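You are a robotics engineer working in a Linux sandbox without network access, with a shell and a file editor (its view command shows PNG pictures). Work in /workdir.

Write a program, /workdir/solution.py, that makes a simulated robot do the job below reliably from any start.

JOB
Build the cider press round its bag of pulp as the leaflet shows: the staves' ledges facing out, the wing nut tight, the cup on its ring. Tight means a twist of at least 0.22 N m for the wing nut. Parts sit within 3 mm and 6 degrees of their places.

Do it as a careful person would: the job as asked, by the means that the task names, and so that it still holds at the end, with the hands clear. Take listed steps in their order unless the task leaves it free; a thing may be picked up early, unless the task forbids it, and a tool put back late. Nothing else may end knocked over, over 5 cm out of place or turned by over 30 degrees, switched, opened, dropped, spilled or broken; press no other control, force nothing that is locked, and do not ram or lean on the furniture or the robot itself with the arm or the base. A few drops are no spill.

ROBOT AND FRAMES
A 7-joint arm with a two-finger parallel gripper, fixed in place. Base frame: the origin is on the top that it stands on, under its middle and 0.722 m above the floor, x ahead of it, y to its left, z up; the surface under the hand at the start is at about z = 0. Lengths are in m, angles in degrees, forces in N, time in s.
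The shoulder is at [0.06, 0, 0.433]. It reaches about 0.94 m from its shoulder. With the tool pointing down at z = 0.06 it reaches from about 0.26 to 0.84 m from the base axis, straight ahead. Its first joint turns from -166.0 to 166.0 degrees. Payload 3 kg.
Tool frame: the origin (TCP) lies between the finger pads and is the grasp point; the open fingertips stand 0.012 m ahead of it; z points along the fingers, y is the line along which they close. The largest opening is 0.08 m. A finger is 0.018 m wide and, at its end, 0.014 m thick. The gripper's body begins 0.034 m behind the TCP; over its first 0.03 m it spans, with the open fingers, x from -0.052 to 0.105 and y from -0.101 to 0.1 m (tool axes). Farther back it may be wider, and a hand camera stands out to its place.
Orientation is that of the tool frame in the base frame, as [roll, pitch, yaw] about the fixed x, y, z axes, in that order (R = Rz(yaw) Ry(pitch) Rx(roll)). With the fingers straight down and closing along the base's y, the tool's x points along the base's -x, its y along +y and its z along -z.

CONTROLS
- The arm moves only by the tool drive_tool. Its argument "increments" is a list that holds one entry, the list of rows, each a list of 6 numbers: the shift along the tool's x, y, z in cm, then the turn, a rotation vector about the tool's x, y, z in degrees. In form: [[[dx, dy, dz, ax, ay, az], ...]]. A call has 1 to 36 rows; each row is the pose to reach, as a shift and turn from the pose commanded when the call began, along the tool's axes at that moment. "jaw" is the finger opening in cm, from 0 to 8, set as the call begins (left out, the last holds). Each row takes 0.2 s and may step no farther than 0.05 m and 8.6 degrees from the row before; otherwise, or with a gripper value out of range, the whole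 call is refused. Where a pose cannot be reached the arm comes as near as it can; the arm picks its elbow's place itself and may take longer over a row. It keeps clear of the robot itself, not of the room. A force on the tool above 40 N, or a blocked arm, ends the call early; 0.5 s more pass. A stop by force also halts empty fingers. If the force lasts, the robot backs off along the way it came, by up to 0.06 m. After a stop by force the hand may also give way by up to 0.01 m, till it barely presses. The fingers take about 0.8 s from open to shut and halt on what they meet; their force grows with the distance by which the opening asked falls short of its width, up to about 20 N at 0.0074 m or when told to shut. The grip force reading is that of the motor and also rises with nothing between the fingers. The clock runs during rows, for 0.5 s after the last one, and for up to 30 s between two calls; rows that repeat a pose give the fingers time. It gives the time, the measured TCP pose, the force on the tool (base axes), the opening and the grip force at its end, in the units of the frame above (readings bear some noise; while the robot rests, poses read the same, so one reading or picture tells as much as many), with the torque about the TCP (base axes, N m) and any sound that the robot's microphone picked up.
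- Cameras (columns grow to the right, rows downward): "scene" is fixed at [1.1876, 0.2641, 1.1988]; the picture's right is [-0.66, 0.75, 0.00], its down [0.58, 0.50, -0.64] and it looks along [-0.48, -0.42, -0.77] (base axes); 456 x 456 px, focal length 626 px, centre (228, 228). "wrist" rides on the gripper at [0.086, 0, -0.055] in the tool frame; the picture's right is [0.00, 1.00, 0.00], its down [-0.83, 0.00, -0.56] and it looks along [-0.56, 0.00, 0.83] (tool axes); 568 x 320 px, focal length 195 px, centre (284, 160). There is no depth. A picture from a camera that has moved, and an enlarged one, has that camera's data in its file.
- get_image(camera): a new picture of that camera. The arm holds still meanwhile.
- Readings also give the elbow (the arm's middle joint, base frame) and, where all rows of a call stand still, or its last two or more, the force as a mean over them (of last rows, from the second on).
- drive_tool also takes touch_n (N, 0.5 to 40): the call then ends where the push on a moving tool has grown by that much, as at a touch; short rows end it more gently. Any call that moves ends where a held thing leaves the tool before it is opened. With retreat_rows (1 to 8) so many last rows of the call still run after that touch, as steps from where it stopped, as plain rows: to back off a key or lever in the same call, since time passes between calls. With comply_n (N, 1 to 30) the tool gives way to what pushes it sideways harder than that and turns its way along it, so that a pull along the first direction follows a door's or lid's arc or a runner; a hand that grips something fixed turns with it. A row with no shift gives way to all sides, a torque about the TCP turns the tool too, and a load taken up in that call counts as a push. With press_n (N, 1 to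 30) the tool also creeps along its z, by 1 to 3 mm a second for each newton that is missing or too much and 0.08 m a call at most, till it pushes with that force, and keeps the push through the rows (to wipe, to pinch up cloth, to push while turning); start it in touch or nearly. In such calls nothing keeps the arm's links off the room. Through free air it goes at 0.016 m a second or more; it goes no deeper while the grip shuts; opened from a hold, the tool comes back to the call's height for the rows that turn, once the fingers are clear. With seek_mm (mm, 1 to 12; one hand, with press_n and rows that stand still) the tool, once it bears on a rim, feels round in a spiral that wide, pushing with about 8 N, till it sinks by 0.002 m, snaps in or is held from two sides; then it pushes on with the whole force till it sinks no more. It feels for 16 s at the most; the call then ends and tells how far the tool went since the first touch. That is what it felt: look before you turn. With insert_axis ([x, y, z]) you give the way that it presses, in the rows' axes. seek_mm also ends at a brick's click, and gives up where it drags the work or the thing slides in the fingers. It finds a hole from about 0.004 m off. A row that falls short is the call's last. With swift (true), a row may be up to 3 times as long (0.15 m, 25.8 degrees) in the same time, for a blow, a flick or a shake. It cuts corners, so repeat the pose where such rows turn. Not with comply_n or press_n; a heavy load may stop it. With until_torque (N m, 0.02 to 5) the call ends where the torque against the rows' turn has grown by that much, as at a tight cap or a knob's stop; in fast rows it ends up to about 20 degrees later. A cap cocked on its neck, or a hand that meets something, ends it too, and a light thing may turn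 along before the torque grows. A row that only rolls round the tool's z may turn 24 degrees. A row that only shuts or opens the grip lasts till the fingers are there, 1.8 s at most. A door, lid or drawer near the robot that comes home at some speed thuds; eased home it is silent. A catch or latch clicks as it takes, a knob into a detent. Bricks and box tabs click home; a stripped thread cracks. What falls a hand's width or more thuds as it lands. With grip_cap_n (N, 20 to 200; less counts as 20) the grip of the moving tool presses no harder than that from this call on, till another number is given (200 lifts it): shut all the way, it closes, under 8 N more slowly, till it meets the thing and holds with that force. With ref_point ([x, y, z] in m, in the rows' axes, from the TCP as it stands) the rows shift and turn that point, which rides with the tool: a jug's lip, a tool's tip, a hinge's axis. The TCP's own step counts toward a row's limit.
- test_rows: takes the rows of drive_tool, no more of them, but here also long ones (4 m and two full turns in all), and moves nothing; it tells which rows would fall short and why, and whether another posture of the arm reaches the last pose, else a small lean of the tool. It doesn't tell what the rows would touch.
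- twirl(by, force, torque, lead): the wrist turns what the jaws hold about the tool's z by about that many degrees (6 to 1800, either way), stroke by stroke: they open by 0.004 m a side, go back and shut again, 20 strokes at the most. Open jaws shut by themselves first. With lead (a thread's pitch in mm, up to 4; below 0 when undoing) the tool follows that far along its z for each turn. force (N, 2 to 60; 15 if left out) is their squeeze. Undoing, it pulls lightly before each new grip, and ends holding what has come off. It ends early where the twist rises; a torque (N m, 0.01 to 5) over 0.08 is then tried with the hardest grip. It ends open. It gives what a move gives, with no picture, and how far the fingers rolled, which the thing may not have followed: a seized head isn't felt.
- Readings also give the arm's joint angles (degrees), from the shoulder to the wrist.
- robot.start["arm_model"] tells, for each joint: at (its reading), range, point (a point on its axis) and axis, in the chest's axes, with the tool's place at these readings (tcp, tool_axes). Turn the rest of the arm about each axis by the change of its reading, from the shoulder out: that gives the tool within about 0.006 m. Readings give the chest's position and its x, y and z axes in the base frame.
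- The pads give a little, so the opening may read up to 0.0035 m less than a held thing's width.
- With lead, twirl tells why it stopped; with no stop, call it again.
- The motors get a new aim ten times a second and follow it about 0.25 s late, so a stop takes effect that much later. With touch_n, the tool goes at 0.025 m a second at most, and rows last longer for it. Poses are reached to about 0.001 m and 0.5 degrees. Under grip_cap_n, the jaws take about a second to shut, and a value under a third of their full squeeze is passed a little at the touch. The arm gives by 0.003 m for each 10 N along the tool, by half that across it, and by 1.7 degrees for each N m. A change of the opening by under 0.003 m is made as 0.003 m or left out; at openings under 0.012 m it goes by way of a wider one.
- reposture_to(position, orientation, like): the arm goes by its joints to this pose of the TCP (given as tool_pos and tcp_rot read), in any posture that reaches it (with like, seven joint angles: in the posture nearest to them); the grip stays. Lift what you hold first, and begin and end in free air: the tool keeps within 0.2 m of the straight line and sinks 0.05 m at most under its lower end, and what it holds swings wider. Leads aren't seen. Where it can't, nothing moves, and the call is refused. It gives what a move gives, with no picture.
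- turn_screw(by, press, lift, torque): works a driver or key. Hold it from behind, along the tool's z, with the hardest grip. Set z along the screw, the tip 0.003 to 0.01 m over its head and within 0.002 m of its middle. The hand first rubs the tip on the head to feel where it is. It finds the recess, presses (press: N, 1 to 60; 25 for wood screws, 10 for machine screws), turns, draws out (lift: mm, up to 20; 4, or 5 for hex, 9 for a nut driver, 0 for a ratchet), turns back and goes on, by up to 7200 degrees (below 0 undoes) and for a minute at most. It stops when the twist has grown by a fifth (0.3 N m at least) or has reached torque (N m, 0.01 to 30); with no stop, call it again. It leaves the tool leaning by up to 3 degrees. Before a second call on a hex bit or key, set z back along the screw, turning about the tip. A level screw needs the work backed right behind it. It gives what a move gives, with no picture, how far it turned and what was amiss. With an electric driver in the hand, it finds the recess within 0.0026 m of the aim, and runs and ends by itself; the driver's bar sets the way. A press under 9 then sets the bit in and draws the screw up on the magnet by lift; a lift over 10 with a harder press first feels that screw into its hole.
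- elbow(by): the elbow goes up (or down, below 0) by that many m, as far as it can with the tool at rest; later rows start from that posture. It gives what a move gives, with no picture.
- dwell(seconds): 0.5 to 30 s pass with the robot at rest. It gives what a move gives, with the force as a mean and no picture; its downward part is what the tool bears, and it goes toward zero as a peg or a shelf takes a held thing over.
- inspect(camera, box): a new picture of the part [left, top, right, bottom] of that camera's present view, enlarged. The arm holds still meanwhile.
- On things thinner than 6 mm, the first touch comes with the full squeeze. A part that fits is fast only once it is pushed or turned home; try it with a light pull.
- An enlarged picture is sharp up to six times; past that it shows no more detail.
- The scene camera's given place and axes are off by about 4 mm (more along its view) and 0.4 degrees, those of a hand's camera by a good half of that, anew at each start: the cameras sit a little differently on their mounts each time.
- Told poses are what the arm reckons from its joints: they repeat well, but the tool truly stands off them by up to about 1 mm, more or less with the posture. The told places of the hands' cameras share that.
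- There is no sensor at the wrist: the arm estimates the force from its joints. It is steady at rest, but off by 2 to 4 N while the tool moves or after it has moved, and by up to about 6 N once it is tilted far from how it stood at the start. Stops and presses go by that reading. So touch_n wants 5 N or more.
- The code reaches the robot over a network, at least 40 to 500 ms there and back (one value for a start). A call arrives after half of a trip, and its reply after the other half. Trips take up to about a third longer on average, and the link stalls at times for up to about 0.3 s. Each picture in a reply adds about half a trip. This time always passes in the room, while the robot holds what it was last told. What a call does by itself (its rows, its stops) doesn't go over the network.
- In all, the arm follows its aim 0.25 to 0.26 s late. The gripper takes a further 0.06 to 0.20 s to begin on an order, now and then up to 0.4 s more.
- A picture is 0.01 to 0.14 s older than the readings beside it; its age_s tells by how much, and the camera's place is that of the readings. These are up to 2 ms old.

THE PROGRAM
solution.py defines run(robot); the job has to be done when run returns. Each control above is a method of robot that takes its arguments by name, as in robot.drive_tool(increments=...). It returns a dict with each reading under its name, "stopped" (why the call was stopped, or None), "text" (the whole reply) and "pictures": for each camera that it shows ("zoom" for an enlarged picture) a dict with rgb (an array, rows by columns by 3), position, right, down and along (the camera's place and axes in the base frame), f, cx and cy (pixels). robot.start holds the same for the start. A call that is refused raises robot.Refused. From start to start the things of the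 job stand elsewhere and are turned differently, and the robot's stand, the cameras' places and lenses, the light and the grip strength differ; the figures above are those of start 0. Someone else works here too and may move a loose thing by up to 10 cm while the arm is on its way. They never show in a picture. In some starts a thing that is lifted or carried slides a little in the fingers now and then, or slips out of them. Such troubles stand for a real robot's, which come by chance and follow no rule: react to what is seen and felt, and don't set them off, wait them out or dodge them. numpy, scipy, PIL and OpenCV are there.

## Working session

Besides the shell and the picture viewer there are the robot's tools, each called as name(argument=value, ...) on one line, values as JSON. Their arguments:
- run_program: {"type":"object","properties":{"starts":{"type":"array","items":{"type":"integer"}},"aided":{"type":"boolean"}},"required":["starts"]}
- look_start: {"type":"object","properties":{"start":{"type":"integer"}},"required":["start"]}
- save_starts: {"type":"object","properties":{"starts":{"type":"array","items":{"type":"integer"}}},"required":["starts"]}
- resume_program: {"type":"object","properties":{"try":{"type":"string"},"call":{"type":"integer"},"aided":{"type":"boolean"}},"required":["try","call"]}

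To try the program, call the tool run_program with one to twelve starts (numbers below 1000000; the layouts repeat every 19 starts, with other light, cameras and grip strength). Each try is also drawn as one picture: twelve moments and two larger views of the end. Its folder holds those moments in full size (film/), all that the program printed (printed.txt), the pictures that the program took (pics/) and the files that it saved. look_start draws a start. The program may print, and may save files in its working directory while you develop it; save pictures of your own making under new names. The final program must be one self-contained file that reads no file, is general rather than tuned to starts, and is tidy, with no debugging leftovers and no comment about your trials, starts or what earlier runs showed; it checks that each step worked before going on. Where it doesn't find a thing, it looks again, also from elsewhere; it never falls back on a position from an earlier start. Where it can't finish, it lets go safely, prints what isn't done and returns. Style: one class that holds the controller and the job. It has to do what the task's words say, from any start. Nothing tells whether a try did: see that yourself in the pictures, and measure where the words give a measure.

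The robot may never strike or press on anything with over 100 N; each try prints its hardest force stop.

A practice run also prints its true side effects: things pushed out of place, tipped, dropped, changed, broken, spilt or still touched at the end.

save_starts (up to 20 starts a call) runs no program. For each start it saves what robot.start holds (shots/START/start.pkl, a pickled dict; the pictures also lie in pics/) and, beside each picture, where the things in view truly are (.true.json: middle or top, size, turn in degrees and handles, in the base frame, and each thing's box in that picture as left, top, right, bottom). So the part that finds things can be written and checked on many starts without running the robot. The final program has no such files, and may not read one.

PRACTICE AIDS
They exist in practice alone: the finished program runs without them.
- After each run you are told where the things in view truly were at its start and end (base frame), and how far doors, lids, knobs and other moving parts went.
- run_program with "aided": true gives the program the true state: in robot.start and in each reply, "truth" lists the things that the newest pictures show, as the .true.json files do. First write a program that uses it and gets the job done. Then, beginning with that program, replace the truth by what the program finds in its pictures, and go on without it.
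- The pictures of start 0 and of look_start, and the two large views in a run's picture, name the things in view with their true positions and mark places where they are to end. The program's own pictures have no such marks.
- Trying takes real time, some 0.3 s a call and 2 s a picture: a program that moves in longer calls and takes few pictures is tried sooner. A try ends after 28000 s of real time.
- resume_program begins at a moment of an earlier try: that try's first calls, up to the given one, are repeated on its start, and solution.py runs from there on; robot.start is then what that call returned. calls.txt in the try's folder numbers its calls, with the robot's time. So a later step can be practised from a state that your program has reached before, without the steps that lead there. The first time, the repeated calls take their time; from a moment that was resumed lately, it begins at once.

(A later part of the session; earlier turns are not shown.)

run_program(starts=[117,118,123,124,125,126,127,128,129,130,131,132])

```text
start 117: the program ran to its end; ended at 1433 s after 1001 calls; force stops 0; side effects: none; picture: runs/043_start117/film.png
truly, at the start (base frame, m): press stand middle [0.376, 0.208, 0.117], turned 145.0 degrees; stave middle [0.712, 0.418, 0.062], turned -50.0 degrees; stave middle [0.637, 0.179, 0.062], turned 83.0 degrees; stave middle [0.585, 0.059, 0.062], turned 49.0 degrees; stave middle [0.64, 0.039, 0.062], turned 38.0 degrees; stave middle [0.841, 0.412, 0.062], turned -3.0 degrees; stave middle [0.807, 0.457, 0.062], turned -65.0 degrees; stave middle [0.585, 0.486, 0.016], turned -147.0 degrees; stave middle [0.563, 0.14, 0.062], turned 16.0 degrees; hoop middle [0.812, 0.228, 0.017], turned -62.0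 degrees; half plate middle [0.517, -0.018, 0.023], turned 55.0 degrees; packing block middle [0.383, -0.043, 0.019], turned -135.0 degrees; packing block middle [0.394, -0.158, 0.019], turned 47.0 degrees; iron disc middle [0.191, -0.194, 0.015], turned 61.0 degrees; enamel cup middle [0.262, -0.065, 0.027], turned 177.0 degrees; wing nut middle [0.286, -0.264, 0.022], turned -137.0 degrees
truly, at the end (base frame, m): press stand middle [0.375, 0.209, 0.117], turned 144.0 degrees; stave middle [0.348, 0.229, 0.123], turned -126.0 degrees; stave middle [0.361, 0.145, 0.125], turned -36.0 degrees; stave middle [0.337, 0.184, 0.124], turned -80.0 degrees; stave middle [0.432, 0.242, 0.125], turned 144.0 degrees; stave middle [0.456, 0.203, 0.126], turned 99.0 degrees; stave middle [0.446, 0.159, 0.127], turned 54.0 degrees; stave middle [0.387, 0.253, 0.123], turned -171.0 degrees; stave middle [0.406, 0.134, 0.127], turned 9.0 degrees; hoop middle [0.395, 0.196, 0.163], turned 144.0 degrees; half plate middle [0.42, 0.178, 0.168], turned -35.0 degrees; half plate middle [0.371, 0.211, 0.165], turned 143.0 degrees; packing block middle [0.384, 0.181, 0.19], turned -35.0 degrees; packing block middle [0.405, 0.21, 0.19], turned -36.0 degrees; iron disc middle [0.394, 0.196, 0.206], turned -143.0 degrees; enamel cup middle [0.304, 0.259, 0.038], turned -93.0 degrees
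Setback: a part was not where it had been.
The press is built and its wing nut is tight.

start 118: the program ran to its end; ended at 1305 s after 872 calls; force stops 0; side effects: none; picture: runs/043_start118/film.png
truly, at the start (base frame, m): press stand middle [0.472, 0.158, 0.12], turned 104.0 degrees; stave middle [0.732, 0.325, 0.062], turned -96.0 degrees; stave middle [0.73, 0.502, 0.062], turned -27.0 degrees; stave middle [0.642, 0.244, 0.062], turned -120.0 degrees; stave middle [0.664, 0.07, 0.062], turned 81.0 degrees; stave middle [0.572, 0.484, 0.007], turned 19.0 degrees; stave middle [0.769, 0.376, 0.062], turned 121.0 degrees; stave middle [0.691, 0.491, 0.062], turned -21.0 degrees; stave middle [0.677, 0.336, 0.062], turned -130.0 degrees; hoop middle [0.815, 0.196, 0.017], turned 172.0 degrees; half plate middle [0.324, 0.028, 0.023], turned -134.0 degrees; half plate middle [0.267, -0.03, 0.023], turned -134.0 degrees; packing block middle [0.376, -0.236, 0.019], turned 42.0 degrees; packing block middle [0.47, -0.108, 0.019], turned -128.0 degrees; iron disc middle [0.171, -0.192, 0.015], turned 50.0 degrees; enamel cup middle [0.264, -0.123, 0.027], turned -134.0 degrees
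truly, at the end (base frame, m): press stand middle [0.474, 0.157, 0.12], turned 103.0 degrees; stave middle [0.494, 0.071, 0.128], turned 13.0 degrees; stave middle [0.466, 0.189, 0.128], turned -167.0 degrees; stave middle [0.429, 0.162, 0.128], turned -122.0 degrees; stave middle [0.449, 0.079, 0.128], turned -32.0 degrees; stave middle [0.511, 0.182, 0.128], turned 148.0 degrees; stave middle [0.531, 0.098, 0.128], turned 58.0 degrees; stave middle [0.421, 0.116, 0.128], turned -77.0 degrees; stave middle [0.538, 0.144, 0.128], turned 103.0 degrees; hoop middle [0.48, 0.131, 0.166], turned 103.0 degrees; half plate middle [0.476, 0.159, 0.169], turned 103.0 degrees; half plate middle [0.487, 0.103, 0.169], turned -76.0 degrees; packing block middle [0.499, 0.134, 0.193], turned -76.0 degrees; packing block middle [0.465, 0.127, 0.193], turned 102.0 degrees; iron disc middle [0.481, 0.13, 0.209], turned -90.0 degrees; enamel cup middle [0.452, 0.244, 0.045], turned -35.0 degrees
Setback: the fingers did not come down on a block as they should.
The press is built and its wing nut is tight.

start 123: the program ran to its end; ended at 1566 s after 1056 calls; force stops 1, the hardest at 40 N; side effects: none; picture: runs/043_start123/film.png
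truly, at the start (base frame, m): press stand middle [0.375, -0.047, 0.12], turned -134.0 degrees; stave middle [0.356, 0.263, 0.016], turned -50.0 degrees; stave middle [0.415, 0.136, 0.062], turned 51.0 degrees; stave middle [0.742, 0.371, 0.007], turned -66.0 degrees; stave middle [0.532, 0.008, 0.062], turned -51.0 degrees; stave middle [0.597, 0.376, 0.062], turned -38.0 degrees; stave middle [0.464, 0.266, 0.062], turned -121.0 degrees; stave middle [0.483, 0.4, 0.007], turned 3.0 degrees; stave middle [0.373, 0.17, 0.062], turned 100.0 degrees; hoop middle [0.697, 0.121, 0.017], turned 22.0 degrees; half plate middle [0.31, 0.129, 0.023], turned 14.0 degrees; half plate middle [0.121, -0.183, 0.023], turned -134.0 degrees; packing block middle [0.381, -0.227, 0.019], turned -136.0 degrees; packing block middle [0.206, -0.009, 0.019], turned 105.0 degrees; iron disc middle [0.037, -0.364, 0.015], turned 141.0 degrees; enamel cup middle [0.092, -0.314, 0.027], turned -56.0 degrees
truly, at the end (base frame, m): press stand middle [0.375, -0.047, 0.12], turned -134.0 degrees; stave middle [0.393, 0.034, 0.128], turned -178.0 degrees; stave middle [0.396, -0.087, 0.128], turned 1.0 degrees; stave middle [0.334, -0.028, 0.128], turned -89.0 degrees; stave middle [0.351, 0.015, 0.128], turned -134.0 degrees; stave middle [0.353, -0.07, 0.128], turned -43.0 degrees; stave middle [0.436, 0.017, 0.128], turned 136.0 degrees; stave middle [0.438, -0.069, 0.128], turned 46.0 degrees; stave middle [0.455, -0.025, 0.128], turned 91.0 degrees; hoop middle [0.394, -0.027, 0.166], turned -134.0 degrees; half plate middle [0.375, -0.049, 0.169], turned -134.0 degrees; half plate middle [0.415, -0.006, 0.169], turned 47.0 degrees; packing block middle [0.409, -0.039, 0.193],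 turned 46.0 degrees; packing block middle [0.383, -0.014, 0.193], turned 46.0 degrees; iron disc middle [0.395, -0.027, 0.209], turned -164.0 degrees; enamel cup middle [0.314, -0.111, 0.045], turned -42.0 degrees
Setback: a part was not where it had been.
Setback: the half plate slid in the fingers.
The press is built and its wing nut is tight.

start 124: the program ran to its end; ended at 1482 s after 994 calls; force stops 0; side effects: none; picture: runs/043_start124/film.png
truly, at the start (base frame, m): press stand middle [0.301, 0.333, 0.12], turned -89.0 degrees; stave middle [0.071, 0.777, 0.007], turned 74.0 degrees; stave middle [0.252, 0.684, 0.062], turned 19.0 degrees; stave middle [0.448, 0.606, 0.062], turned -80.0 degrees; stave middle [0.213, 0.507, 0.062], turned -5.0 degrees; stave middle [0.205, 0.79, 0.062], turned 61.0 degrees; stave middle [0.169, 0.435, 0.062], turned -49.0 degrees; stave middle [0.081, 0.346, 0.007], turned 119.0 degrees; stave middle [0.159, 0.236, 0.062], turned 163.0 degrees; hoop middle [0.357, 0.626, 0.017], turned -89.0 degrees; half plate middle [0.213, 0.14, 0.023], turned -89.0 degrees; half plate middle [0.214, 0.058, 0.023], turned -89.0 degrees; packing block middle [0.424, 0.267, 0.019], turned -102.0 degrees; packing block middle [0.145, 0.327, 0.019], turned 25.0 degrees; iron disc middle [0.195, -0.031, 0.015], turned -89.0 degrees; enamel cup middle [0.372, 0.068, 0.027], turned 93.0 degrees
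truly, at the end (base frame, m): press stand middle [0.301, 0.333, 0.12], turned -90.0 degrees; stave middle [0.258, 0.403, 0.128], turned -135.0 degrees; stave middle [0.3, 0.42, 0.128], turned -179.0 degrees; stave middle [0.361, 0.361, 0.128], turned 90.0 degrees; stave middle [0.24, 0.36, 0.128], turned -89.0 degrees; stave middle [0.301, 0.3, 0.128], turned 0.0 degrees; stave middle [0.343, 0.403, 0.128], turned 135.0 degrees; stave middle [0.258, 0.317, 0.128], turned -45.0 degrees; stave middle [0.343, 0.318, 0.128], turned 46.0 degrees; hoop middle [0.301, 0.359, 0.166], turned 91.0 degrees; half plate middle [0.3, 0.33, 0.169], turned -90.0 degrees; half plate middle [0.3, 0.39, 0.169], turned 91.0 degrees; packing block middle [0.282, 0.36, 0.193], turned 90.0 degrees; packing block middle [0.318, 0.36, 0.193], turned 91.0 degrees; iron disc middle [0.3, 0.359, 0.209], turned -17.0 degrees; enamel cup middle [0.3, 0.243, 0.045], turned 110.0 degrees
Setback: the hoop slid in the fingers.
The press is built and its wing nut is tight.

start 125: the program ran to its end; ended at 1876 s after 1097 calls; force stops 0; side effects: none; picture: runs/043_start125/film.png
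truly, at the start (base frame, m): press stand middle [0.504, 0.085, 0.12], turned -136.0 degrees; stave middle [0.572, 0.367, 0.062], turned -58.0 degrees; stave middle [0.617, 0.327, 0.062], turned -130.0 degrees; stave middle [0.684, 0.235, 0.062], turned -38.0 degrees; stave middle [0.713, 0.304, 0.062], turned 49.0 degrees; stave middle [0.851, 0.309, 0.062], turned -169.0 degrees; stave middle [0.458, 0.242, 0.062], turned 29.0 degrees; stave middle [0.554, 0.453, 0.007], turned -152.0 degrees; stave middle [0.757, 0.451, 0.062], turned -22.0 degrees; hoop middle [0.775, 0.159, 0.017], turned 53.0 degrees; half plate middle [0.304, 0.017, 0.023], turned -136.0 degrees; half plate middle [0.244, -0.04, 0.023], turned -136.0 degrees; packing block middle [0.645, 0.039, 0.019], turned 56.0 degrees; packing block middle [0.279, -0.29, 0.019], turned -152.0 degrees; iron disc middle [0.139, -0.175, 0.015], turned 57.0 degrees; enamel cup middle [0.298, 0.133, 0.024], turned 101.0 degrees
truly, at the end (base frame, m): press stand middle [0.504, 0.086, 0.12], turned -136.0 degrees; stave middle [0.523, 0.044, 0.128], turned -1.0 degrees; stave middle [0.482, 0.149, 0.128], turned -136.0 degrees; stave middle [0.568, 0.147, 0.128], turned 134.0 degrees; stave middle [0.566, 0.061, 0.128], turned 44.0 degrees; stave middle [0.584, 0.104, 0.128], turned 89.0 degrees; stave middle [0.526, 0.165, 0.128], turned 179.0 degrees; stave middle [0.464, 0.106, 0.128], turned -91.0 degrees; stave middle [0.48, 0.063, 0.128], turned -46.0 degrees; hoop middle [0.524, 0.105, 0.166], turned -136.0 degrees; half plate middle [0.503, 0.084, 0.169], turned -136.0 degrees; half plate middle [0.544, 0.125, 0.169], turned 44.0 degrees; packing block middle [0.512, 0.117, 0.193], turned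 44.0 degrees; packing block middle [0.536, 0.091, 0.193], turned 44.0 degrees; iron disc middle [0.523, 0.105, 0.209], turned 135.0 degrees; enamel cup middle [0.44, 0.023, 0.045], turned 37.0 degrees
Setback: the stave slipped out of the fingers.
Setback: the stave slid in the fingers.
Setback: the stave slid in the fingers.
The press is built and its wing nut is tight.

start 126: the program ran to its end; ended at 1492 s after 975 calls; force stops 0; side effects: none; picture: runs/043_start126/film.png
truly, at the start (base frame, m): press stand middle [0.307, 0.265, 0.12], turned -90.0 degrees; stave middle [0.171, 0.611, 0.062], turned 22.0 degrees; stave middle [0.144, 0.462, 0.062], turned 139.0 degrees; stave middle [0.343, 0.432, 0.062], turned 146.0 degrees; stave middle [0.129, 0.26, 0.053], turned -105.0 degrees; stave middle [0.345, 0.495, 0.062], turned -145.0 degrees; stave middle [0.394, 0.438, 0.062], turned -70.0 degrees; stave middle [0.182, 0.377, 0.062], turned -100.0 degrees; stave middle [0.157, 0.298, 0.062], turned -179.0 degrees; hoop middle [0.38, 0.637, 0.017], turned 102.0 degrees; half plate middle [0.218, 0.073, 0.023], turned -90.0 degrees; half plate middle [0.27, -0.19, 0.023], turned -27.0 degrees; packing block middle [0.331, 0.082, 0.019], turned -108.0 degrees; packing block middle [0.169, 0.181, 0.019], turned -128.0 degrees; iron disc middle [0.402, 0.023, 0.015], turned 106.0 degrees; enamel cup middle [0.248, -0.079, 0.027], turned -99.0 degrees
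truly, at the end (base frame, m): press stand middle [0.308, 0.265, 0.12], turned -90.0 degrees; stave middle [0.307, 0.232, 0.128], turned 0.0 degrees; stave middle [0.35, 0.249, 0.128], turned 46.0 degrees; stave middle [0.247, 0.292, 0.128], turned -90.0 degrees; stave middle [0.265, 0.25, 0.128], turned -45.0 degrees; stave middle [0.368, 0.292, 0.128], turned 89.0 degrees; stave middle [0.308, 0.353, 0.128], turned -180.0 degrees; stave middle [0.35, 0.335, 0.128], turned 135.0 degrees; stave middle [0.265, 0.335, 0.128], turned -135.0 degrees; hoop middle [0.307, 0.292, 0.166], turned -90.0 degrees; half plate middle [0.308, 0.321, 0.169], turned 90.0 degrees; half plate middle [0.308, 0.263, 0.169], turned -90.0 degrees; packing block middle [0.325, 0.292, 0.193], turned 90.0 degrees; packing block middle [0.29, 0.292, 0.193], turned 90.0 degrees; iron disc middle [0.307, 0.291, 0.209], turned 45.0 degrees; enamel cup middle [0.306, 0.175, 0.045], turned -82.0 degrees
Setback: a part was not where it had been.
The press is built and its wing nut is tight.

start 127: the program ran to its end; ended at 492 s after 352 calls; force stops 0; side effects: none; picture: runs/043_start127/film.png
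truly, at the start (base frame, m): press stand middle [0.324, 0.295, 0.12], turned -1.0 degrees; stave middle [0.184, 0.434, 0.062], turned 101.0 degrees; stave middle [0.151, 0.703, 0.062], turned 179.0 degrees; stave middle [0.22, 0.632, 0.062], turned 64.0 degrees; stave middle [0.357, 0.533, 0.062], turned -84.0 degrees; stave middle [0.141, 0.651, 0.062], turned -10.0 degrees; stave middle [0.377, 0.593, 0.062], turned -111.0 degrees; stave middle [0.437, 0.429, 0.062], turned 111.0 degrees; stave middle [0.151, 0.799, 0.062], turned 37.0 degrees; hoop middle [0.362, 0.745, 0.017], turned 75.0 degrees; half plate middle [0.216, 0.144, 0.023], turned -90.0 degrees; half plate middle [0.302, -0.116, 0.023], turned 0.0 degrees; packing block middle [0.398, -0.073, 0.019], turned 149.0 degrees; packing block middle [0.161, 0.279, 0.019], turned -87.0 degrees; iron disc middle [0.197, -0.027, 0.015], turned -90.0 degrees; enamel cup middle [0.286, 0.005, 0.027], turned 47.0 degrees
truly, at the end (base frame, m): press stand middle [0.324, 0.295, 0.12], turned -1.0 degrees; stave middle [0.255, 0.339, 0.128], turned -136.0 degrees; stave middle [0.147, 0.639, 0.016], turned -177.0 degrees; stave middle [0.236, 0.297, 0.128], turned -91.0 degrees; stave middle [0.295, 0.234, 0.128], turned -1.0 degrees; stave middle [0.253, 0.253, 0.128], turned -46.0 degrees; hoop middle [0.362, 0.745, 0.017], turned 75.0 degrees; half plate middle [0.216, 0.144, 0.023], turned -90.0 degrees; half plate middle [0.302, -0.116, 0.023], turned 0.0 degrees; packing block middle [0.398, -0.073, 0.019], turned 149.0 degrees; packing block middle [0.161, 0.279, 0.019], turned -87.0 degrees; enamel cup middle [0.286, 0.005, 0.027], turned 47.0 degrees; wing nut middle [0.375, 0.055, 0.022],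 turned -115.0 degrees; green work board middle [0.401, 0.338, 0.013], turned -90.0 degrees
Setback: a part was not where it had been.
Setback: the hand has too little room at a stave.
Stopped: there is no way to bring a stave to its place.
Not done: stave not in its place, hoop not in its place, half plate not in its place, half plate not in its place, block not in its place, block not in its place, disc not in its place, wing nut not in its place, cup not in its place, wing nut not tight.

start 128: the program ran to its end; ended at 1948 s after 1069 calls; force stops 0; side effects: none; picture: runs/043_start128/film.png
truly, at the start (base frame, m): press stand middle [0.517, 0.089, 0.12], turned -134.0 degrees; stave middle [0.619, 0.295, 0.062], turned 150.0 degrees; stave middle [0.502, 0.256, 0.062], turned -168.0 degrees; stave middle [0.435, 0.331, 0.016], turned -85.0 degrees; stave middle [0.731, 0.102, 0.062], turned -117.0 degrees; stave middle [0.618, 0.222, 0.062], turned 116.0 degrees; stave middle [0.791, 0.428, 0.062], turned 69.0 degrees; stave middle [0.662, 0.025, 0.062], turned -51.0 degrees; stave middle [0.378, 0.271, 0.007], turned 36.0 degrees; hoop middle [0.828, 0.286, 0.017], turned 54.0 degrees; half plate middle [0.322, 0.117, 0.023], turned -111.0 degrees; half plate middle [0.333, -0.022, 0.023], turned -58.0 degrees; packing block middle [0.373, -0.061, 0.019], turned -134.0 degrees; packing block middle [0.411, -0.098, 0.019], turned -134.0 degrees; iron disc middle [0.342, -0.173, 0.015], turned -15.0 degrees; enamel cup middle [0.479, -0.109, 0.027], turned -111.0 degrees
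truly, at the end (base frame, m): press stand middle [0.517, 0.088, 0.12], turned -134.0 degrees; stave middle [0.58, 0.066, 0.128], turned 46.0 degrees; stave middle [0.493, 0.15, 0.128], turned -135.0 degrees; stave middle [0.536, 0.169, 0.128], turned -179.0 degrees; stave middle [0.494, 0.065, 0.128], turned -44.0 degrees; stave middle [0.579, 0.151, 0.128], turned 136.0 degrees; stave middle [0.537, 0.048, 0.128], turned 1.0 degrees; stave middle [0.597, 0.109, 0.128], turned 91.0 degrees; stave middle [0.476, 0.107, 0.128], turned -89.0 degrees; hoop middle [0.536, 0.107, 0.166], turned -134.0 degrees; half plate middle [0.517, 0.088, 0.169], turned -135.0 degrees; half plate middle [0.557, 0.129, 0.169], turned 46.0 degrees; packing block middle [0.524, 0.121, 0.193], turned 46.0 degrees; packing block middle [0.55, 0.095, 0.193], turned 46.0 degrees; iron disc middle [0.537, 0.109, 0.209], turned -160.0 degrees; enamel cup middle [0.454, 0.025, 0.045], turned 2.0 degrees
Setback: the stave slipped out of the fingers.
Setback: the stave slipped out of the fingers.
Setback: the stave slipped out of the fingers.
Setback: the stave slipped out of the fingers.
Setback: a part was not where it had been.
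Setback: the hoop slid in the fingers.
Setback: the half plate slipped out of the fingers.
Setback: the cup slipped out of the fingers.
The press is built and its wing nut is tight.

start 129: the program ran to its end; ended at 1371 s after 927 calls; force stops 0; side effects: none; picture: runs/043_start129/film.png
truly, at the start (base frame, m): press stand middle [0.307, 0.346, 0.12], turned -90.0 degrees; stave middle [0.077, 0.735, 0.007], turned -104.0 degrees; stave middle [0.25, 0.807, 0.062], turned 68.0 degrees; stave middle [0.149, 0.773, 0.062], turned 136.0 degrees; stave middle [0.302, 0.543, 0.062], turned -130.0 degrees; stave middle [0.385, 0.731, 0.062], turned -172.0 degrees; stave middle [0.43, 0.474, 0.062], turned 12.0 degrees; stave middle [0.194, 0.772, 0.062], turned 58.0 degrees; stave middle [0.445, 0.399, 0.062], turned 140.0 degrees; hoop middle [0.443, 0.593, 0.017], turned 11.0 degrees; half plate middle [0.217, 0.154, 0.023], turned -90.0 degrees; half plate middle [0.272, -0.085, 0.023], turned -80.0 degrees; packing block middle [0.356, 0.154, 0.019], turned -19.0 degrees; packing block middle [0.436, 0.196, 0.019], turned -84.0 degrees; iron disc middle [0.168, 0.247, 0.015], turned -70.0 degrees; enamel cup middle [0.28, 0.003, 0.027], turned -90.0 degrees
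truly, at the end (base frame, m): press stand middle [0.307, 0.346, 0.12], turned -90.0 degrees; stave middle [0.265, 0.416, 0.128], turned -135.0 degrees; stave middle [0.349, 0.33, 0.128], turned 45.0 degrees; stave middle [0.368, 0.373, 0.128], turned 90.0 degrees; stave middle [0.247, 0.373, 0.128], turned -90.0 degrees; stave middle [0.35, 0.416, 0.128], turned 135.0 degrees; stave middle [0.307, 0.433, 0.128], turned 180.0 degrees; stave middle [0.307, 0.313, 0.128], turned 0.0 degrees; stave middle [0.264, 0.331, 0.128], turned -45.0 degrees; hoop middle [0.307, 0.372, 0.166], turned -91.0 degrees; half plate middle [0.307, 0.344, 0.169], turned -90.0 degrees; half plate middle [0.306, 0.401, 0.169], turned 89.0 degrees; packing block middle [0.325, 0.374, 0.193], turned 90.0 degrees; packing block middle [0.29, 0.374, 0.193], turned 90.0 degrees; iron disc middle [0.307, 0.373, 0.209], turned -73.0 degrees; enamel cup middle [0.305, 0.256, 0.045], turned -126.0 degrees
The press is built and its wing nut is tight.

start 130: the program ran to its end; ended at 1559 s after 898 calls; force stops 0; side effects: none; picture: runs/043_start130/film.png
truly, at the start (base frame, m): press stand middle [0.296, 0.34, 0.12], turned -91.0 degrees; stave middle [0.142, 0.632, 0.062], turned 146.0 degrees; stave middle [0.185, 0.809, 0.062], turned 52.0 degrees; stave middle [0.273, 0.493, 0.062], turned -116.0 degrees; stave middle [0.431, 0.426, 0.062], turned -36.0 degrees; stave middle [0.223, 0.576, 0.062], turned -58.0 degrees; stave middle [0.34, 0.77, 0.062], turned 22.0 degrees; stave middle [0.141, 0.543, 0.062], turned 32.0 degrees; stave middle [0.266, 0.778, 0.062], turned 115.0 degrees; hoop middle [0.425, 0.619, 0.017], turned -50.0 degrees; half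 plate middle [0.142, 0.334, 0.023], turned 7.0 degrees; half plate middle [0.226, 0.108, 0.023], turned 172.0 degrees; packing block middle [0.294, 0.132, 0.019], turned -91.0 degrees; packing block middle [0.391, 0.16, 0.019], turned 36.0 degrees; iron disc middle [0.179, -0.02, 0.015], turned -91.0 degrees; enamel cup middle [0.264, -0.119, 0.027], turned -17.0 degrees
truly, at the end (base frame, m): press stand middle [0.297, 0.339, 0.12], turned -91.0 degrees; stave middle [0.299, 0.427, 0.128], turned 179.0 degrees; stave middle [0.358, 0.366, 0.128], turned 89.0 degrees; stave middle [0.339, 0.323, 0.128], turned 45.0 degrees; stave middle [0.256, 0.411, 0.128], turned -136.0 degrees; stave middle [0.237, 0.368, 0.128], turned -91.0 degrees; stave middle [0.296, 0.306, 0.128], turned -1.0 degrees; stave middle [0.341, 0.409, 0.128], turned 134.0 degrees; stave middle [0.254, 0.325, 0.128], turned -46.0 degrees; hoop middle [0.298, 0.367, 0.166], turned 90.0 degrees; half plate middle [0.298, 0.338, 0.169], turned -91.0 degrees; half plate middle [0.298, 0.396, 0.169], turned 89.0 degrees; packing block middle [0.279, 0.368, 0.193], turned 88.0 degrees; packing block middle [0.315, 0.367, 0.193], turned -92.0 degrees; iron disc middle [0.297, 0.367, 0.209], turned 55.0 degrees; enamel cup middle [0.294, 0.25, 0.045], turned 7.0 degrees
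Setback: the hand did not get where it was to go: None.
The press is built and its wing nut is tight.

start 131: the program ran to its end; ended at 1897 s after 1222 calls; force stops 0; side effects: none; picture: runs/043_start131/film.png
truly, at the start (base frame, m): press stand middle [0.299, 0.347, 0.12], turned -90.0 degrees; stave middle [0.181, 0.775, 0.062], turned -155.0 degrees; stave middle [0.161, 0.699, 0.062], turned 162.0 degrees; stave middle [0.29, 0.772, 0.062], turned 180.0 degrees; stave middle [0.337, 0.516, 0.062], turned 5.0 degrees; stave middle [0.234, 0.501, 0.062], turned -33.0 degrees; stave middle [0.282, 0.808, 0.062], turned -99.0 degrees; stave middle [0.067, 0.77, 0.007], turned -99.0 degrees; stave middle [0.171, 0.368, 0.062], turned -118.0 degrees; hoop middle [0.422, 0.695, 0.017], turned -108.0 degrees; half plate middle [0.209, 0.156, 0.023], turned -90.0 degrees; half plate middle [0.122, 0.27, 0.021], turned 128.0 degrees; packing block middle [0.301, 0.14, 0.019], turned -90.0 degrees; packing block middle [0.281, -0.017, 0.019], turned -166.0 degrees; iron disc middle [0.256, -0.104, 0.015], turned 113.0 degrees; enamel cup middle [0.406, -0.031, 0.027], turned 100.0 degrees
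truly, at the end (base frame, m): press stand middle [0.299, 0.348, 0.12], turned -90.0 degrees; stave middle [0.3, 0.316, 0.128], turned 0.0 degrees; stave middle [0.36, 0.376, 0.128], turned 90.0 degrees; stave middle [0.342, 0.333, 0.128], turned 45.0 degrees; stave middle [0.299, 0.436, 0.128], turned -180.0 degrees; stave middle [0.342, 0.418, 0.128], turned 135.0 degrees; stave middle [0.256, 0.333, 0.128], turned -45.0 degrees; stave middle [0.257, 0.419, 0.128], turned -135.0 degrees; stave middle [0.239, 0.376, 0.128], turned -90.0 degrees; hoop middle [0.3, 0.377, 0.166], turned 90.0 degrees; half plate middle [0.3, 0.405, 0.169], turned 91.0 degrees; half plate middle [0.3, 0.346, 0.169], turned -90.0 degrees; packing block middle [0.319, 0.377, 0.193], turned 90.0 degrees; packing block middle [0.283, 0.376, 0.193], turned -89.0 degrees; iron disc middle [0.3, 0.375, 0.209], turned 172.0 degrees; enamel cup middle [0.299, 0.26, 0.045], turned -148.0 degrees
Setback: the stave slipped out of the fingers.
Setback: the stave slipped out of the fingers.
Setback: the hand did not get where it was to go: None.
Setback: the hand did not get where it was to go: None.
Setback: the stave slipped out of the fingers.
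Setback: the hoop slid in the fingers.
Setback: the half plate slipped out of the fingers.
Setback: the block slipped out of the fingers.
The press is built and its wing nut is tight.

start 132: the program ran to its end; ended at 1720 s after 1107 calls; force stops 0; side effects: none; picture: runs/043_start132/film.png
truly, at the start (base frame, m): press stand middle [0.453, 0.034, 0.12], turned -135.0 degrees; stave middle [0.63, 0.318, 0.062], turned -120.0 degrees; stave middle [0.368, 0.16, 0.062], turned 69.0 degrees; stave middle [0.437, 0.206, 0.062], turned -146.0 degrees; stave middle [0.252, 0.165, 0.016], turned -29.0 degrees; stave middle [0.54, 0.34, 0.062], turned -94.0 degrees; stave middle [0.699, 0.428, 0.062], turned 46.0 degrees; stave middle [0.428, 0.323, 0.016], turned -158.0 degrees; stave middle [0.66, 0.366, 0.062], turned -113.0 degrees; hoop middle [0.797, 0.293, 0.017], turned 20.0 degrees; half plate middle [0.078, -0.241, 0.023], turned -63.0 degrees; half plate middle [0.194, -0.094, 0.023], turned -135.0 degrees; packing block middle [0.281, -0.056, 0.019], turned -80.0 degrees; packing block middle [0.251, 0.051, 0.019], turned 50.0 degrees; iron disc middle [0.38, -0.172, 0.015], turned 23.0 degrees; enamel cup middle [0.19, -0.187, 0.027], turned -135.0 degrees
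truly, at the end (base frame, m): press stand middle [0.453, 0.035, 0.12], turned -136.0 degrees; stave middle [0.516, 0.096, 0.128], turned 133.0 degrees; stave middle [0.474, 0.114, 0.128], turned 179.0 degrees; stave middle [0.472, -0.006, 0.128], turned -2.0 degrees; stave middle [0.413, 0.056, 0.128], turned -91.0 degrees; stave middle [0.431, 0.098, 0.128], turned -136.0 degrees; stave middle [0.43, 0.013, 0.128], turned -46.0 degrees; stave middle [0.533, 0.053, 0.128], turned 89.0 degrees; stave middle [0.514, 0.01, 0.128], turned 44.0 degrees; hoop middle [0.475, 0.055, 0.166], turned 44.0 degrees; half plate middle [0.494, 0.074, 0.169], turned 44.0 degrees; half plate middle [0.451, 0.033, 0.169], turned -139.0 degrees; packing block middle [0.462, 0.066, 0.193], turned -136.0 degrees; packing block middle [0.484, 0.039, 0.193], turned 44.0 degrees; iron disc middle [0.473, 0.054, 0.209], turned -77.0 degrees; enamel cup middle [0.388, -0.027, 0.045], turned -147.0 degrees
Setback: a hoop does not sit as it should.
Setback: the hoop slid in the fingers.
Setback: a part was not where it had been.
Setback: the blocks did not close up.
Setback: the wing nut slipped out of the fingers.
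The press is built and its wing nut is tight.
```

```bash
cd /workdir; python3 tools/chk2.py <<'EOF'
117 375 209 117 144; 348 229 123 361 145 125 337 184 124 432 242 125 456 203 126 446 159 127 387 253 123 406 134 127; 395 196 163 420 178 168 371 211 165 384 181 190 405 210 190 394 196 206 304 259 38
118 474 157 120 103; 494 71 128 466 189 128 429 162 128 449 79 128 511 182 128 531 98 128 421 116 128 538 144 128; 480 131 166 476 159 169 487 103 169 499 134 193 465 127 193 481 130 209 452 244 45
123 375 -47 120 -134; 393 34 128 396 -87 128 334 -28 128 351 15 128 353 -70 128 436 17 128 438 -69 128 455 -25 128; 394 -27 166 375 -49 169 415 -6 169 409 -39 193 383 -14 193 395 -27 209 314 -111 45
124 301 333 120 -90; 258 403 128 300 420 128 361 361 128 240 360 128 301 300 128 343 403 128 258 317 128 343 318 128; 301 359 166 300 330 169 300 390 169 282 360 193 318 360 193 300 359 209 300 243 45
125 504 86 120 -136; 523 44 128 482 149 128 568 147 128 566 61 128 584 104 128 526 165 128 464 106 128 480 63 128; 524 105 166 503 84 169 544 125 169 512 117 193 536 91 193 523 105 209 440 23 45
126 308 265 120 -90; 307 232 128 350 249 128 247 292 128 265 250 128 368 292 128 308 353 128 350 335 128 265 335 128; 307 292 166 308 321 169 308 263 169 325 292 193 290 292 193 307 291 209 306 175 45
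128 517 88 120 -134; 580 66 128 493 150 128 536 169 128 494 65 128 579 151 128 537 48 128 597 109 128 476 107 128; 536 107 166 517 88 169 557 129 169 524 121 193 550 95 193 537 109 209 454 25 45
129 307 346 120 -90; 265 416 128 349 330 128 368 373 128 247 373 128 350 416 128 307 433 128 307 313 128 264 331 128; 307 372 166 307 344 169 306 401 169 325 374 193 290 374 193 307 373 209 305 256 45
130 297 339 120 -91; 299 427 128 358 366 128 339 323 128 256 411 128 237 368 128 296 306 128 341 409 128 254 325 128; 298 367 166 298 338 169 298 396 169 279 368 193 315 367 193 297 367 209 294 250 45
131 299 348 120 -90; 300 316 128 360 376 128 342 333 128 299 436 128 342 418 128 256 333 128 257 419 128 239 376 128; 300 377 166 300 405 169 300 346 169 319 377 193 283 376 193 300 375 209 299 260 45
132 453 35 120 -136; 516 96 128 474 114 128 472 -6 128 413 56 128 431 98 128 430 13 128 533 53 128 514 10 128; 475 55 166 494 74 169 451 33 169 462 66 193 484 39 193 473 54 209 388 -27 45
EOF
for s in 117 118 123 124 125 126 128 129 130 131 132; do echo -n "$s "; grep "final hoop" runs/043_start$s/log.txt | cut -c1-80; done; grep -v "view\|round\|swing off" runs/043_start127/log.txt | cut -c1-200 | tail -40
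```

```text
117 tilt 2.0 | stave 0.8 hoop 1.8 plates 0.8 1.2 blocks 0.8 0.8 disc 0.9 cup 1.0 | z [157, 161, 160, 184, 184, 200, 36]
118 tilt 0.0 | stave 1.1 hoop 0.8 plates 2.8 1.4 blocks 1.5 2.7 disc 1.0 cup 0.9 | z [157, 160, 160, 184, 184, 200, 36]
123 tilt 0.0 | stave 0.8 hoop 0.5 plates 1.4 0.6 blocks 1.6 1.7 disc 0.7 cup 0.6 | z [157, 160, 160, 184, 184, 200, 36]
124 tilt 0.0 | stave 1.0 hoop 1.4 plates 1.3 0.6 blocks 0.6 0.7 disc 1.4 cup 1.3 | z [157, 160, 160, 184, 184, 200, 36]
125 tilt 0.0 | stave 0.8 hoop 0.1 plates 0.7 1.2 blocks 1.0 1.0 disc 1.1 cup 1.1 | z [157, 160, 160, 184, 184, 200, 36]
126 tilt 0.0 | stave 0.6 hoop 0.7 plates 0.7 0.5 blocks 0.7 0.5 disc 1.5 cup 1.3 | z [157, 160, 160, 184, 184, 200, 36]
128 tilt 0.0 | stave 0.7 hoop 1.1 plates 1.4 0.1 blocks 0.6 0.8 disc 1.1 cup 1.0 | z [157, 160, 160, 184, 184, 200, 36]
129 tilt 0.0 | stave 0.9 hoop 1.2 plates 0.1 2.0 blocks 0.9 1.1 disc 0.3 cup 1.6 | z [157, 160, 160, 184, 184, 200, 36]
130 tilt 0.0 | stave 0.5 hoop 0.5 plates 1.2 0.2 blocks 1.0 0.8 disc 0.6 cup 1.0 | z [157, 160, 160, 184, 184, 200, 36]
131 tilt 0.0 | stave 0.9 hoop 1.4 plates 0.7 0.9 blocks 2.1 1.7 disc 1.1 cup 1.2 | z [157, 160, 160, 184, 184, 200, 36]
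132 tilt 0.0 | stave 1.2 hoop 2.3 plates 0.4 1.2 blocks 2.0 2.5 disc 0.2 cup 0.5 | z [157, 160, 160, 184, 184, 200, 36]
117   final hoop [  1.1  -0.7 149. ][   1.     0.8 -179.6] [0.0012, 1.4] 0.75 394.27
118   final hoop [  0.6  -1.4 148. ][-0.7  0.3  0.2] [0.0014, 0.78] 0.77 365.69
123   final hoop [  1.5   0.4 147.6][ -0.7   0.5 179.7] [0.0016, 0.9] 0.71 358.47
124   final hoop [  2.5   0.9 148. ][ 0.5 -0.7 -0.1] [0.0025, 0.84] 0.77 358.78
125   final hoop [  0.1   0.1 148.4][-0.6 -0.8  0.2] [0.0002, 1.02] 0.7 397.3
126   final hoop [  0.1   0.6 148.5][0.9 0.3 0.3] [0.0005, 1.01] 0.76 342.4
128   final hoop [  0.6   0.1 148.1][-0.9  0.5  0.2] [0.0008, 1.02] 0.77 431.85
129   final hoop [  1.5   0.5 148.7][  -0.9    0.1 -179.8] [0.0015, 0.88] 0.76 386.4
130   final hoop [  1.3   1.9 147.7][ 0.7 -0.8  0.6] [0.0022, 1.23] 0.72 342.48
131   final hoop [ -1.4   1.3 147.4][ -1.2  -0.6 179.9] [0.0019, 1.38] 0.74 375.7
132   final hoop [ -2.1   1.3 148.1][ 1.1 -0.2  0.6] [0.0024, 1.23] 0.76 352.61
  feel None short [0.22 0.62 0.7 ] force [-0.1  1.1  0.9]
  gripped 0.031 0.0318 40.4 [-2.5 -0.5  0.9]
  held stave change [-0.49  0.46  0.76  1.34  1.93  4.25] support [0.59, 0.67, 0.5, 0.42, 0.53, 0.4, 0.43, 0.22, 0.3, 0.51, 0.33, 0.5] 34.95 0.031
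  drop stage caution 1.0 room 0.02 [83. 59.  6. 88. 19. 89. 18.]
  held stave change [-0.04  0.01  0.02 -0.37 -0.02  1.28] support [0.62, 0.62, 0.62, 0.33, 0.35, 0.32, 0.36, 0.32, 0.26, 0.38, 0.16, 0.16] 34.95 0.031
  feel None short [ 0.24 -0.57 -0.04] force [ 0.4 -0.9  0. ]
  feel stopped in row 7: TOUCH short [ 0.34 -0.67  4.66] force [-0.2 -1.1  1.4]
    likeness [0.85, 0.52]
  confirm stave [ -9.2 476.    0. ][   0.     0.  -119.7] moved [0.0009, 0.47] support 0.85 39.03
== 420 stave seat [ -9.2 476.    0. ][   0.     0.  -119.7] grip [ 8.5  0.  72. ][180.  10.   0.] [108.  36. -13. 138. -34.  -2.  72.] [  65.   17.   -2.  148.  151.   -6. -132.] 1.0 cpu 62
    likeness [0.84, 0.65]
  confirm stave [ -9.5 476.5   0. ][   0.     0.  -120.3] moved [0.0005, 0.55] support 0.84 48.88
    likeness [0.89, 0.69]
  confirm stave [ -9.5 476.2   0. ][   0.     0.  -120.3] moved [0.0002, 0.0345] support 0.89 101.67
  feel None short [ 0.59 -0.21  0.5 ] force [-1.7 -0.2  1.6]
  gripped 0.032 0.0318 39.9 [-1.5 -0.2  1.9]
  held stave change [-0.04  0.34  0.24 -0.66 -1.36 -5.88] support [0.84, 0.85] 33.32 0.032
  drop seat caution 1.0 room 0.0024 [  66.   17.   -1.  149.  147.   -6. -126.]
refused [ 87.4  12.3   9.5 145.3 -29.5  17.4  65.2] [  53.51   -0.9    52.66  158.    122.41  -27.   -140.75] 2
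refused [ 73.2   7.4  26.9 150.2  25.6   0.7 -10.2] [  53.51   -0.9    52.66  158.    122.41  -27.   -140.75] 1
refused [ 62.7   4.   39.  154.1  57.   -9.5 -54.9] [  53.51   -0.9    52.66  158.    122.41  -27.   -140.75] 0
  held stave change [-0.03 -0.04  0.03  0.09  0.64  0.84] support [0.82, 0.84] 33.32 0.032
  stand moved [ 0.26 -0.15  0.13 -0.56 -0.04  0.6 ] support 0.82 233.93
  held stave change [-0.01  0.04 -0.01 -1.61  0.69  3.07] support [0.83, 0.86] 33.33 0.032
  stand moved [-0.33  0.45  0.28  0.32 -1.1   4.52] support 0.79 255.88
  line up [-0.41 -0.11  0.56] [-0.1   0.07 -0.4 ]
  feel stopped in row 25: TOUCH short [0.82 0.   4.56] force [-0.8  0.7 -0.1]
  seated? [ 0.44 -0.03  0.56] 0 0
  stand moved [-0.59  0.15 -0.54  0.16  1.79 -2.29] support 0.75 250.7
  in seat [-43.  -43.1  66.5][  -0.1    0.3 -134.6] [0.78, 0.52, 0.81] 42.97
## state 7 time 470.1 cpu 69
== 470 stave stage [144.7 691.4  17.3][ 84.  -83.5   5.7] grip [ 9.5  0.  70. ][  0. -90.   0.] [ 80.  55.   2. 100.  10.  28. -18.] [ 95.  47.   0. 123.  -0.  10.   6.] 0.3 cpu 78
    likeness [0.74, 0.37, 0.77, 0.71]
  confirm stave [143.6 689.6  15.5][ 93.1 -90.    0. ] moved [0.0027, 7.38] support 0.74 55.91
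    likeness [0.77, 0.3, 0.69, 0.62]
  confirm stave [143.8 690.4  15.5][ 92.9 -90.    0. ] moved [0.0008, 0.23] support 0.77 107.78
Setback: the hand has too little room at a stave.
Stopped: there is no way to bring a stave to its place.
Not done: stave not in its place, hoop not in its place, half plate not in its place, half plate not in its place, block not in its place, block not in its place, disc not in its place, wing nut not i
## state 8 time 491.6 cpu 107
```

View /workdir/runs/043_start127/film.png

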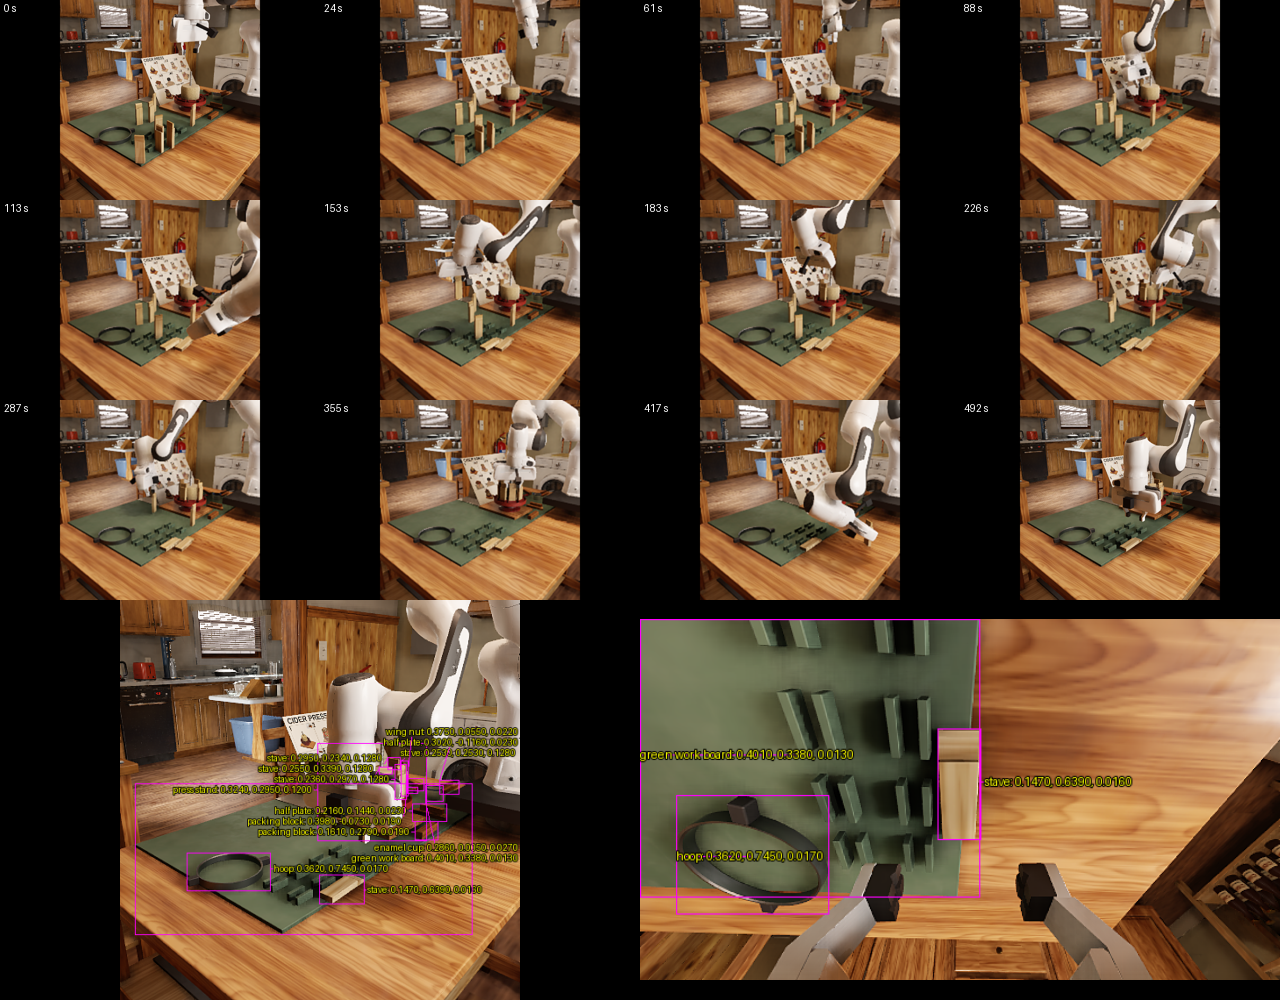

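```bash
cd /workdir; grep -v "view\|likeness" runs/043_start127/log.txt | cut -c1-190 | head -48
```

```text
   swing off 3.23 [ 35. -46. -58. 149. -29.  81.  40.] [ 38. -49. -60. 148. -31.  83.  42.] None
mat [0.4  0.34 0.  ] 90.1 [0.77, 2374.88] [ 0.0011  0.0008  0.0035  0.0005 -0.0032  0.0037]
stand [0.8] []
hoop [0.82] []
half plate [0.84, 0.8] [[0.35, False]]
wing nut [0.76] []
cup [0.78] []
disc [0.78] []
block [0.85, 0.85] []
stave [0.84, 0.81, 0.8, 0.78, 0.78, 0.77, 0.75, 0.71] [[0.14, False], [0.5, False], [0.42, False]]
stand [296.4 294.9   8.5][-0.  -0.  -1.3] [0.86, 1672.11] [ 0.0006  0.0008  0.0037  0.0011 -0.0021  0.004 ]
== 54 stave seat [151.7 799.5   9. ][  0.    0.  -52.2] grip [ 8.5  0.  72. ][180.  20.   0.] [ 83.  71.  -3.  60.  28.  37. -66.] [  10.   23.   28.  140.    3.   35. -144.] 1.0 cpu 24
   swing off 4.03 [ 76.  54.   5.  78.  19.  36. -64.] [ 78.  54.   1.  78.  23.  37. -66.] None
  confirm stave [150.5 798.8   9. ][  0.    0.  -52.3] moved [0.0014, 0.0842] support 0.82 47.31
  confirm stave [150.7 799.2   9. ][  0.    0.  -52.7] moved [0.0005, 0.45] support 0.84 97.05
  feel None short [ 0.6   0.25 -0.3 ] force [-0.8 -1.4  1.6]
  gripped 0.032 0.0318 39.6 [-0.8 -1.1  1.7]
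  held stave change [-0.16 -0.13  0.25 -3.12  5.47 -0.48] support [0.79, 0.85] 31.12 0.032
  drop seat caution 1.0 room 0.0074 [  23.   21.   17.  140.   12.   36. -150.]
  held stave change [ 0.01  0.15 -0.02  1.09 -2.35 -1.4 ] support [0.79, 0.84] 31.11 0.032
  stand moved [ 0.21 -0.32  0.24 -0.09  0.05  0.62] support 0.9 339.58
  held stave change [-0.03  0.04 -0.1   1.08  2.19  1.57] support [0.81, 0.81] 31.13 0.032
  stand moved [ 0.03 -0.05  0.05 -0.22  0.44  0.19] support 0.87 291.11
  line up [0.23 0.01 0.48] [-0.1  -0.37 -0.09]
  feel stopped in row 25: TOUCH short [-0.15 -0.41  4.24] force [-0.3  0.   2.3]
  seated? [-0.38 -0.28  0.24] 0 0
  stand moved [-0.12 -0.42 -0.23 -0.03 -0.24  0.37] support 0.88 317.7
  in seat [61.2 -0.4 66.1][-0.1 -0.   0.2] [0.75, 0.61, 0.75] 43.86
## state 1 time 91.6 cpu 25
== 92 stave seat [151.  703.2   9. ][ 0.   0.  88.9] grip [ 8.5  0.  72. ][180.  10.   0.] [  84.   66.   -2.   65.    0.   59. -186.] [  26.   23.   28.  141.  -33.   31. -186.] 1.0 cpu 28
   swing off 3.29 [  82.   58.    2.   63.   -3.   68. -185.] [  84.   59.   -2.   63.    0.   69. -186.] None
    round stave [0.14 0.65 0.01] [0.0017, 0.39] 0.13 43.17
  confirm stave [149.6 691.7  10.1][-5.3 -6.6 87.3] moved [0.0116, 8.67] support 0.24 53.28
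Setback: a part was not where it had been.
   swing off 3.85 [  66.   44.    9.   65.    8.   71. -191.] [  69.   44.    5.   64.   10.   72. -192.] None
    round stave [0.22 0.63 0.01] [0.0015, 0.53] 0.84 200.54
stave [0.77] [[0.62, False]]
  search stave 4 [['[145.  691.1  17.5][ 83.6 -82.6   6.1]', 0.77]]
  confirm stave [145.  690.9  17.2][ 83.2 -83.6   6.3] moved [0.0003, 1.03] support 0.72 116.19
   swing off 3.71 [ 69.  42.  14.  66.  -9.  82. -95.] [ 71.  42.  10.  66.  -7.  82. -96.] None
   swing off 4.3 [115.  13. -12. 123. -46.  51. -35.] [119.  13. -16. 123. -45.  50. -36.] None
    round stave [0.22 0.63 0.01] [0.0006, 0.72] 0.82 223.69
    round stave [0.14 0.69 0.02] [0.0006, 0.24] 0.74 269.63
stave [0.78] []
  search stave 4 [['[108.7 642.8   6.5][83.5 90.   0. ]', 0.78]]
   swing off 4.04 [ 110.   19.  -27.  141.  -65.    3. -148.] [ 114.   20.  -31.  141.  -62.    2. -150.] None
  confirm stave [109.3 642.8   6.5][83.7 90.   0. ] moved [0.0005, 0.13] support 0.85 107.9
== 134 stave seat [377.3 593.4   9. ][  0.    0.  158.8] grip [ 1.5  0.  90. ][180.  30.   0.] [100.  61. -37.  94.   4.  36.  96.] [  52.   23.    8.  131.  -21.   56. -192.] 1.0 cpu 34
```

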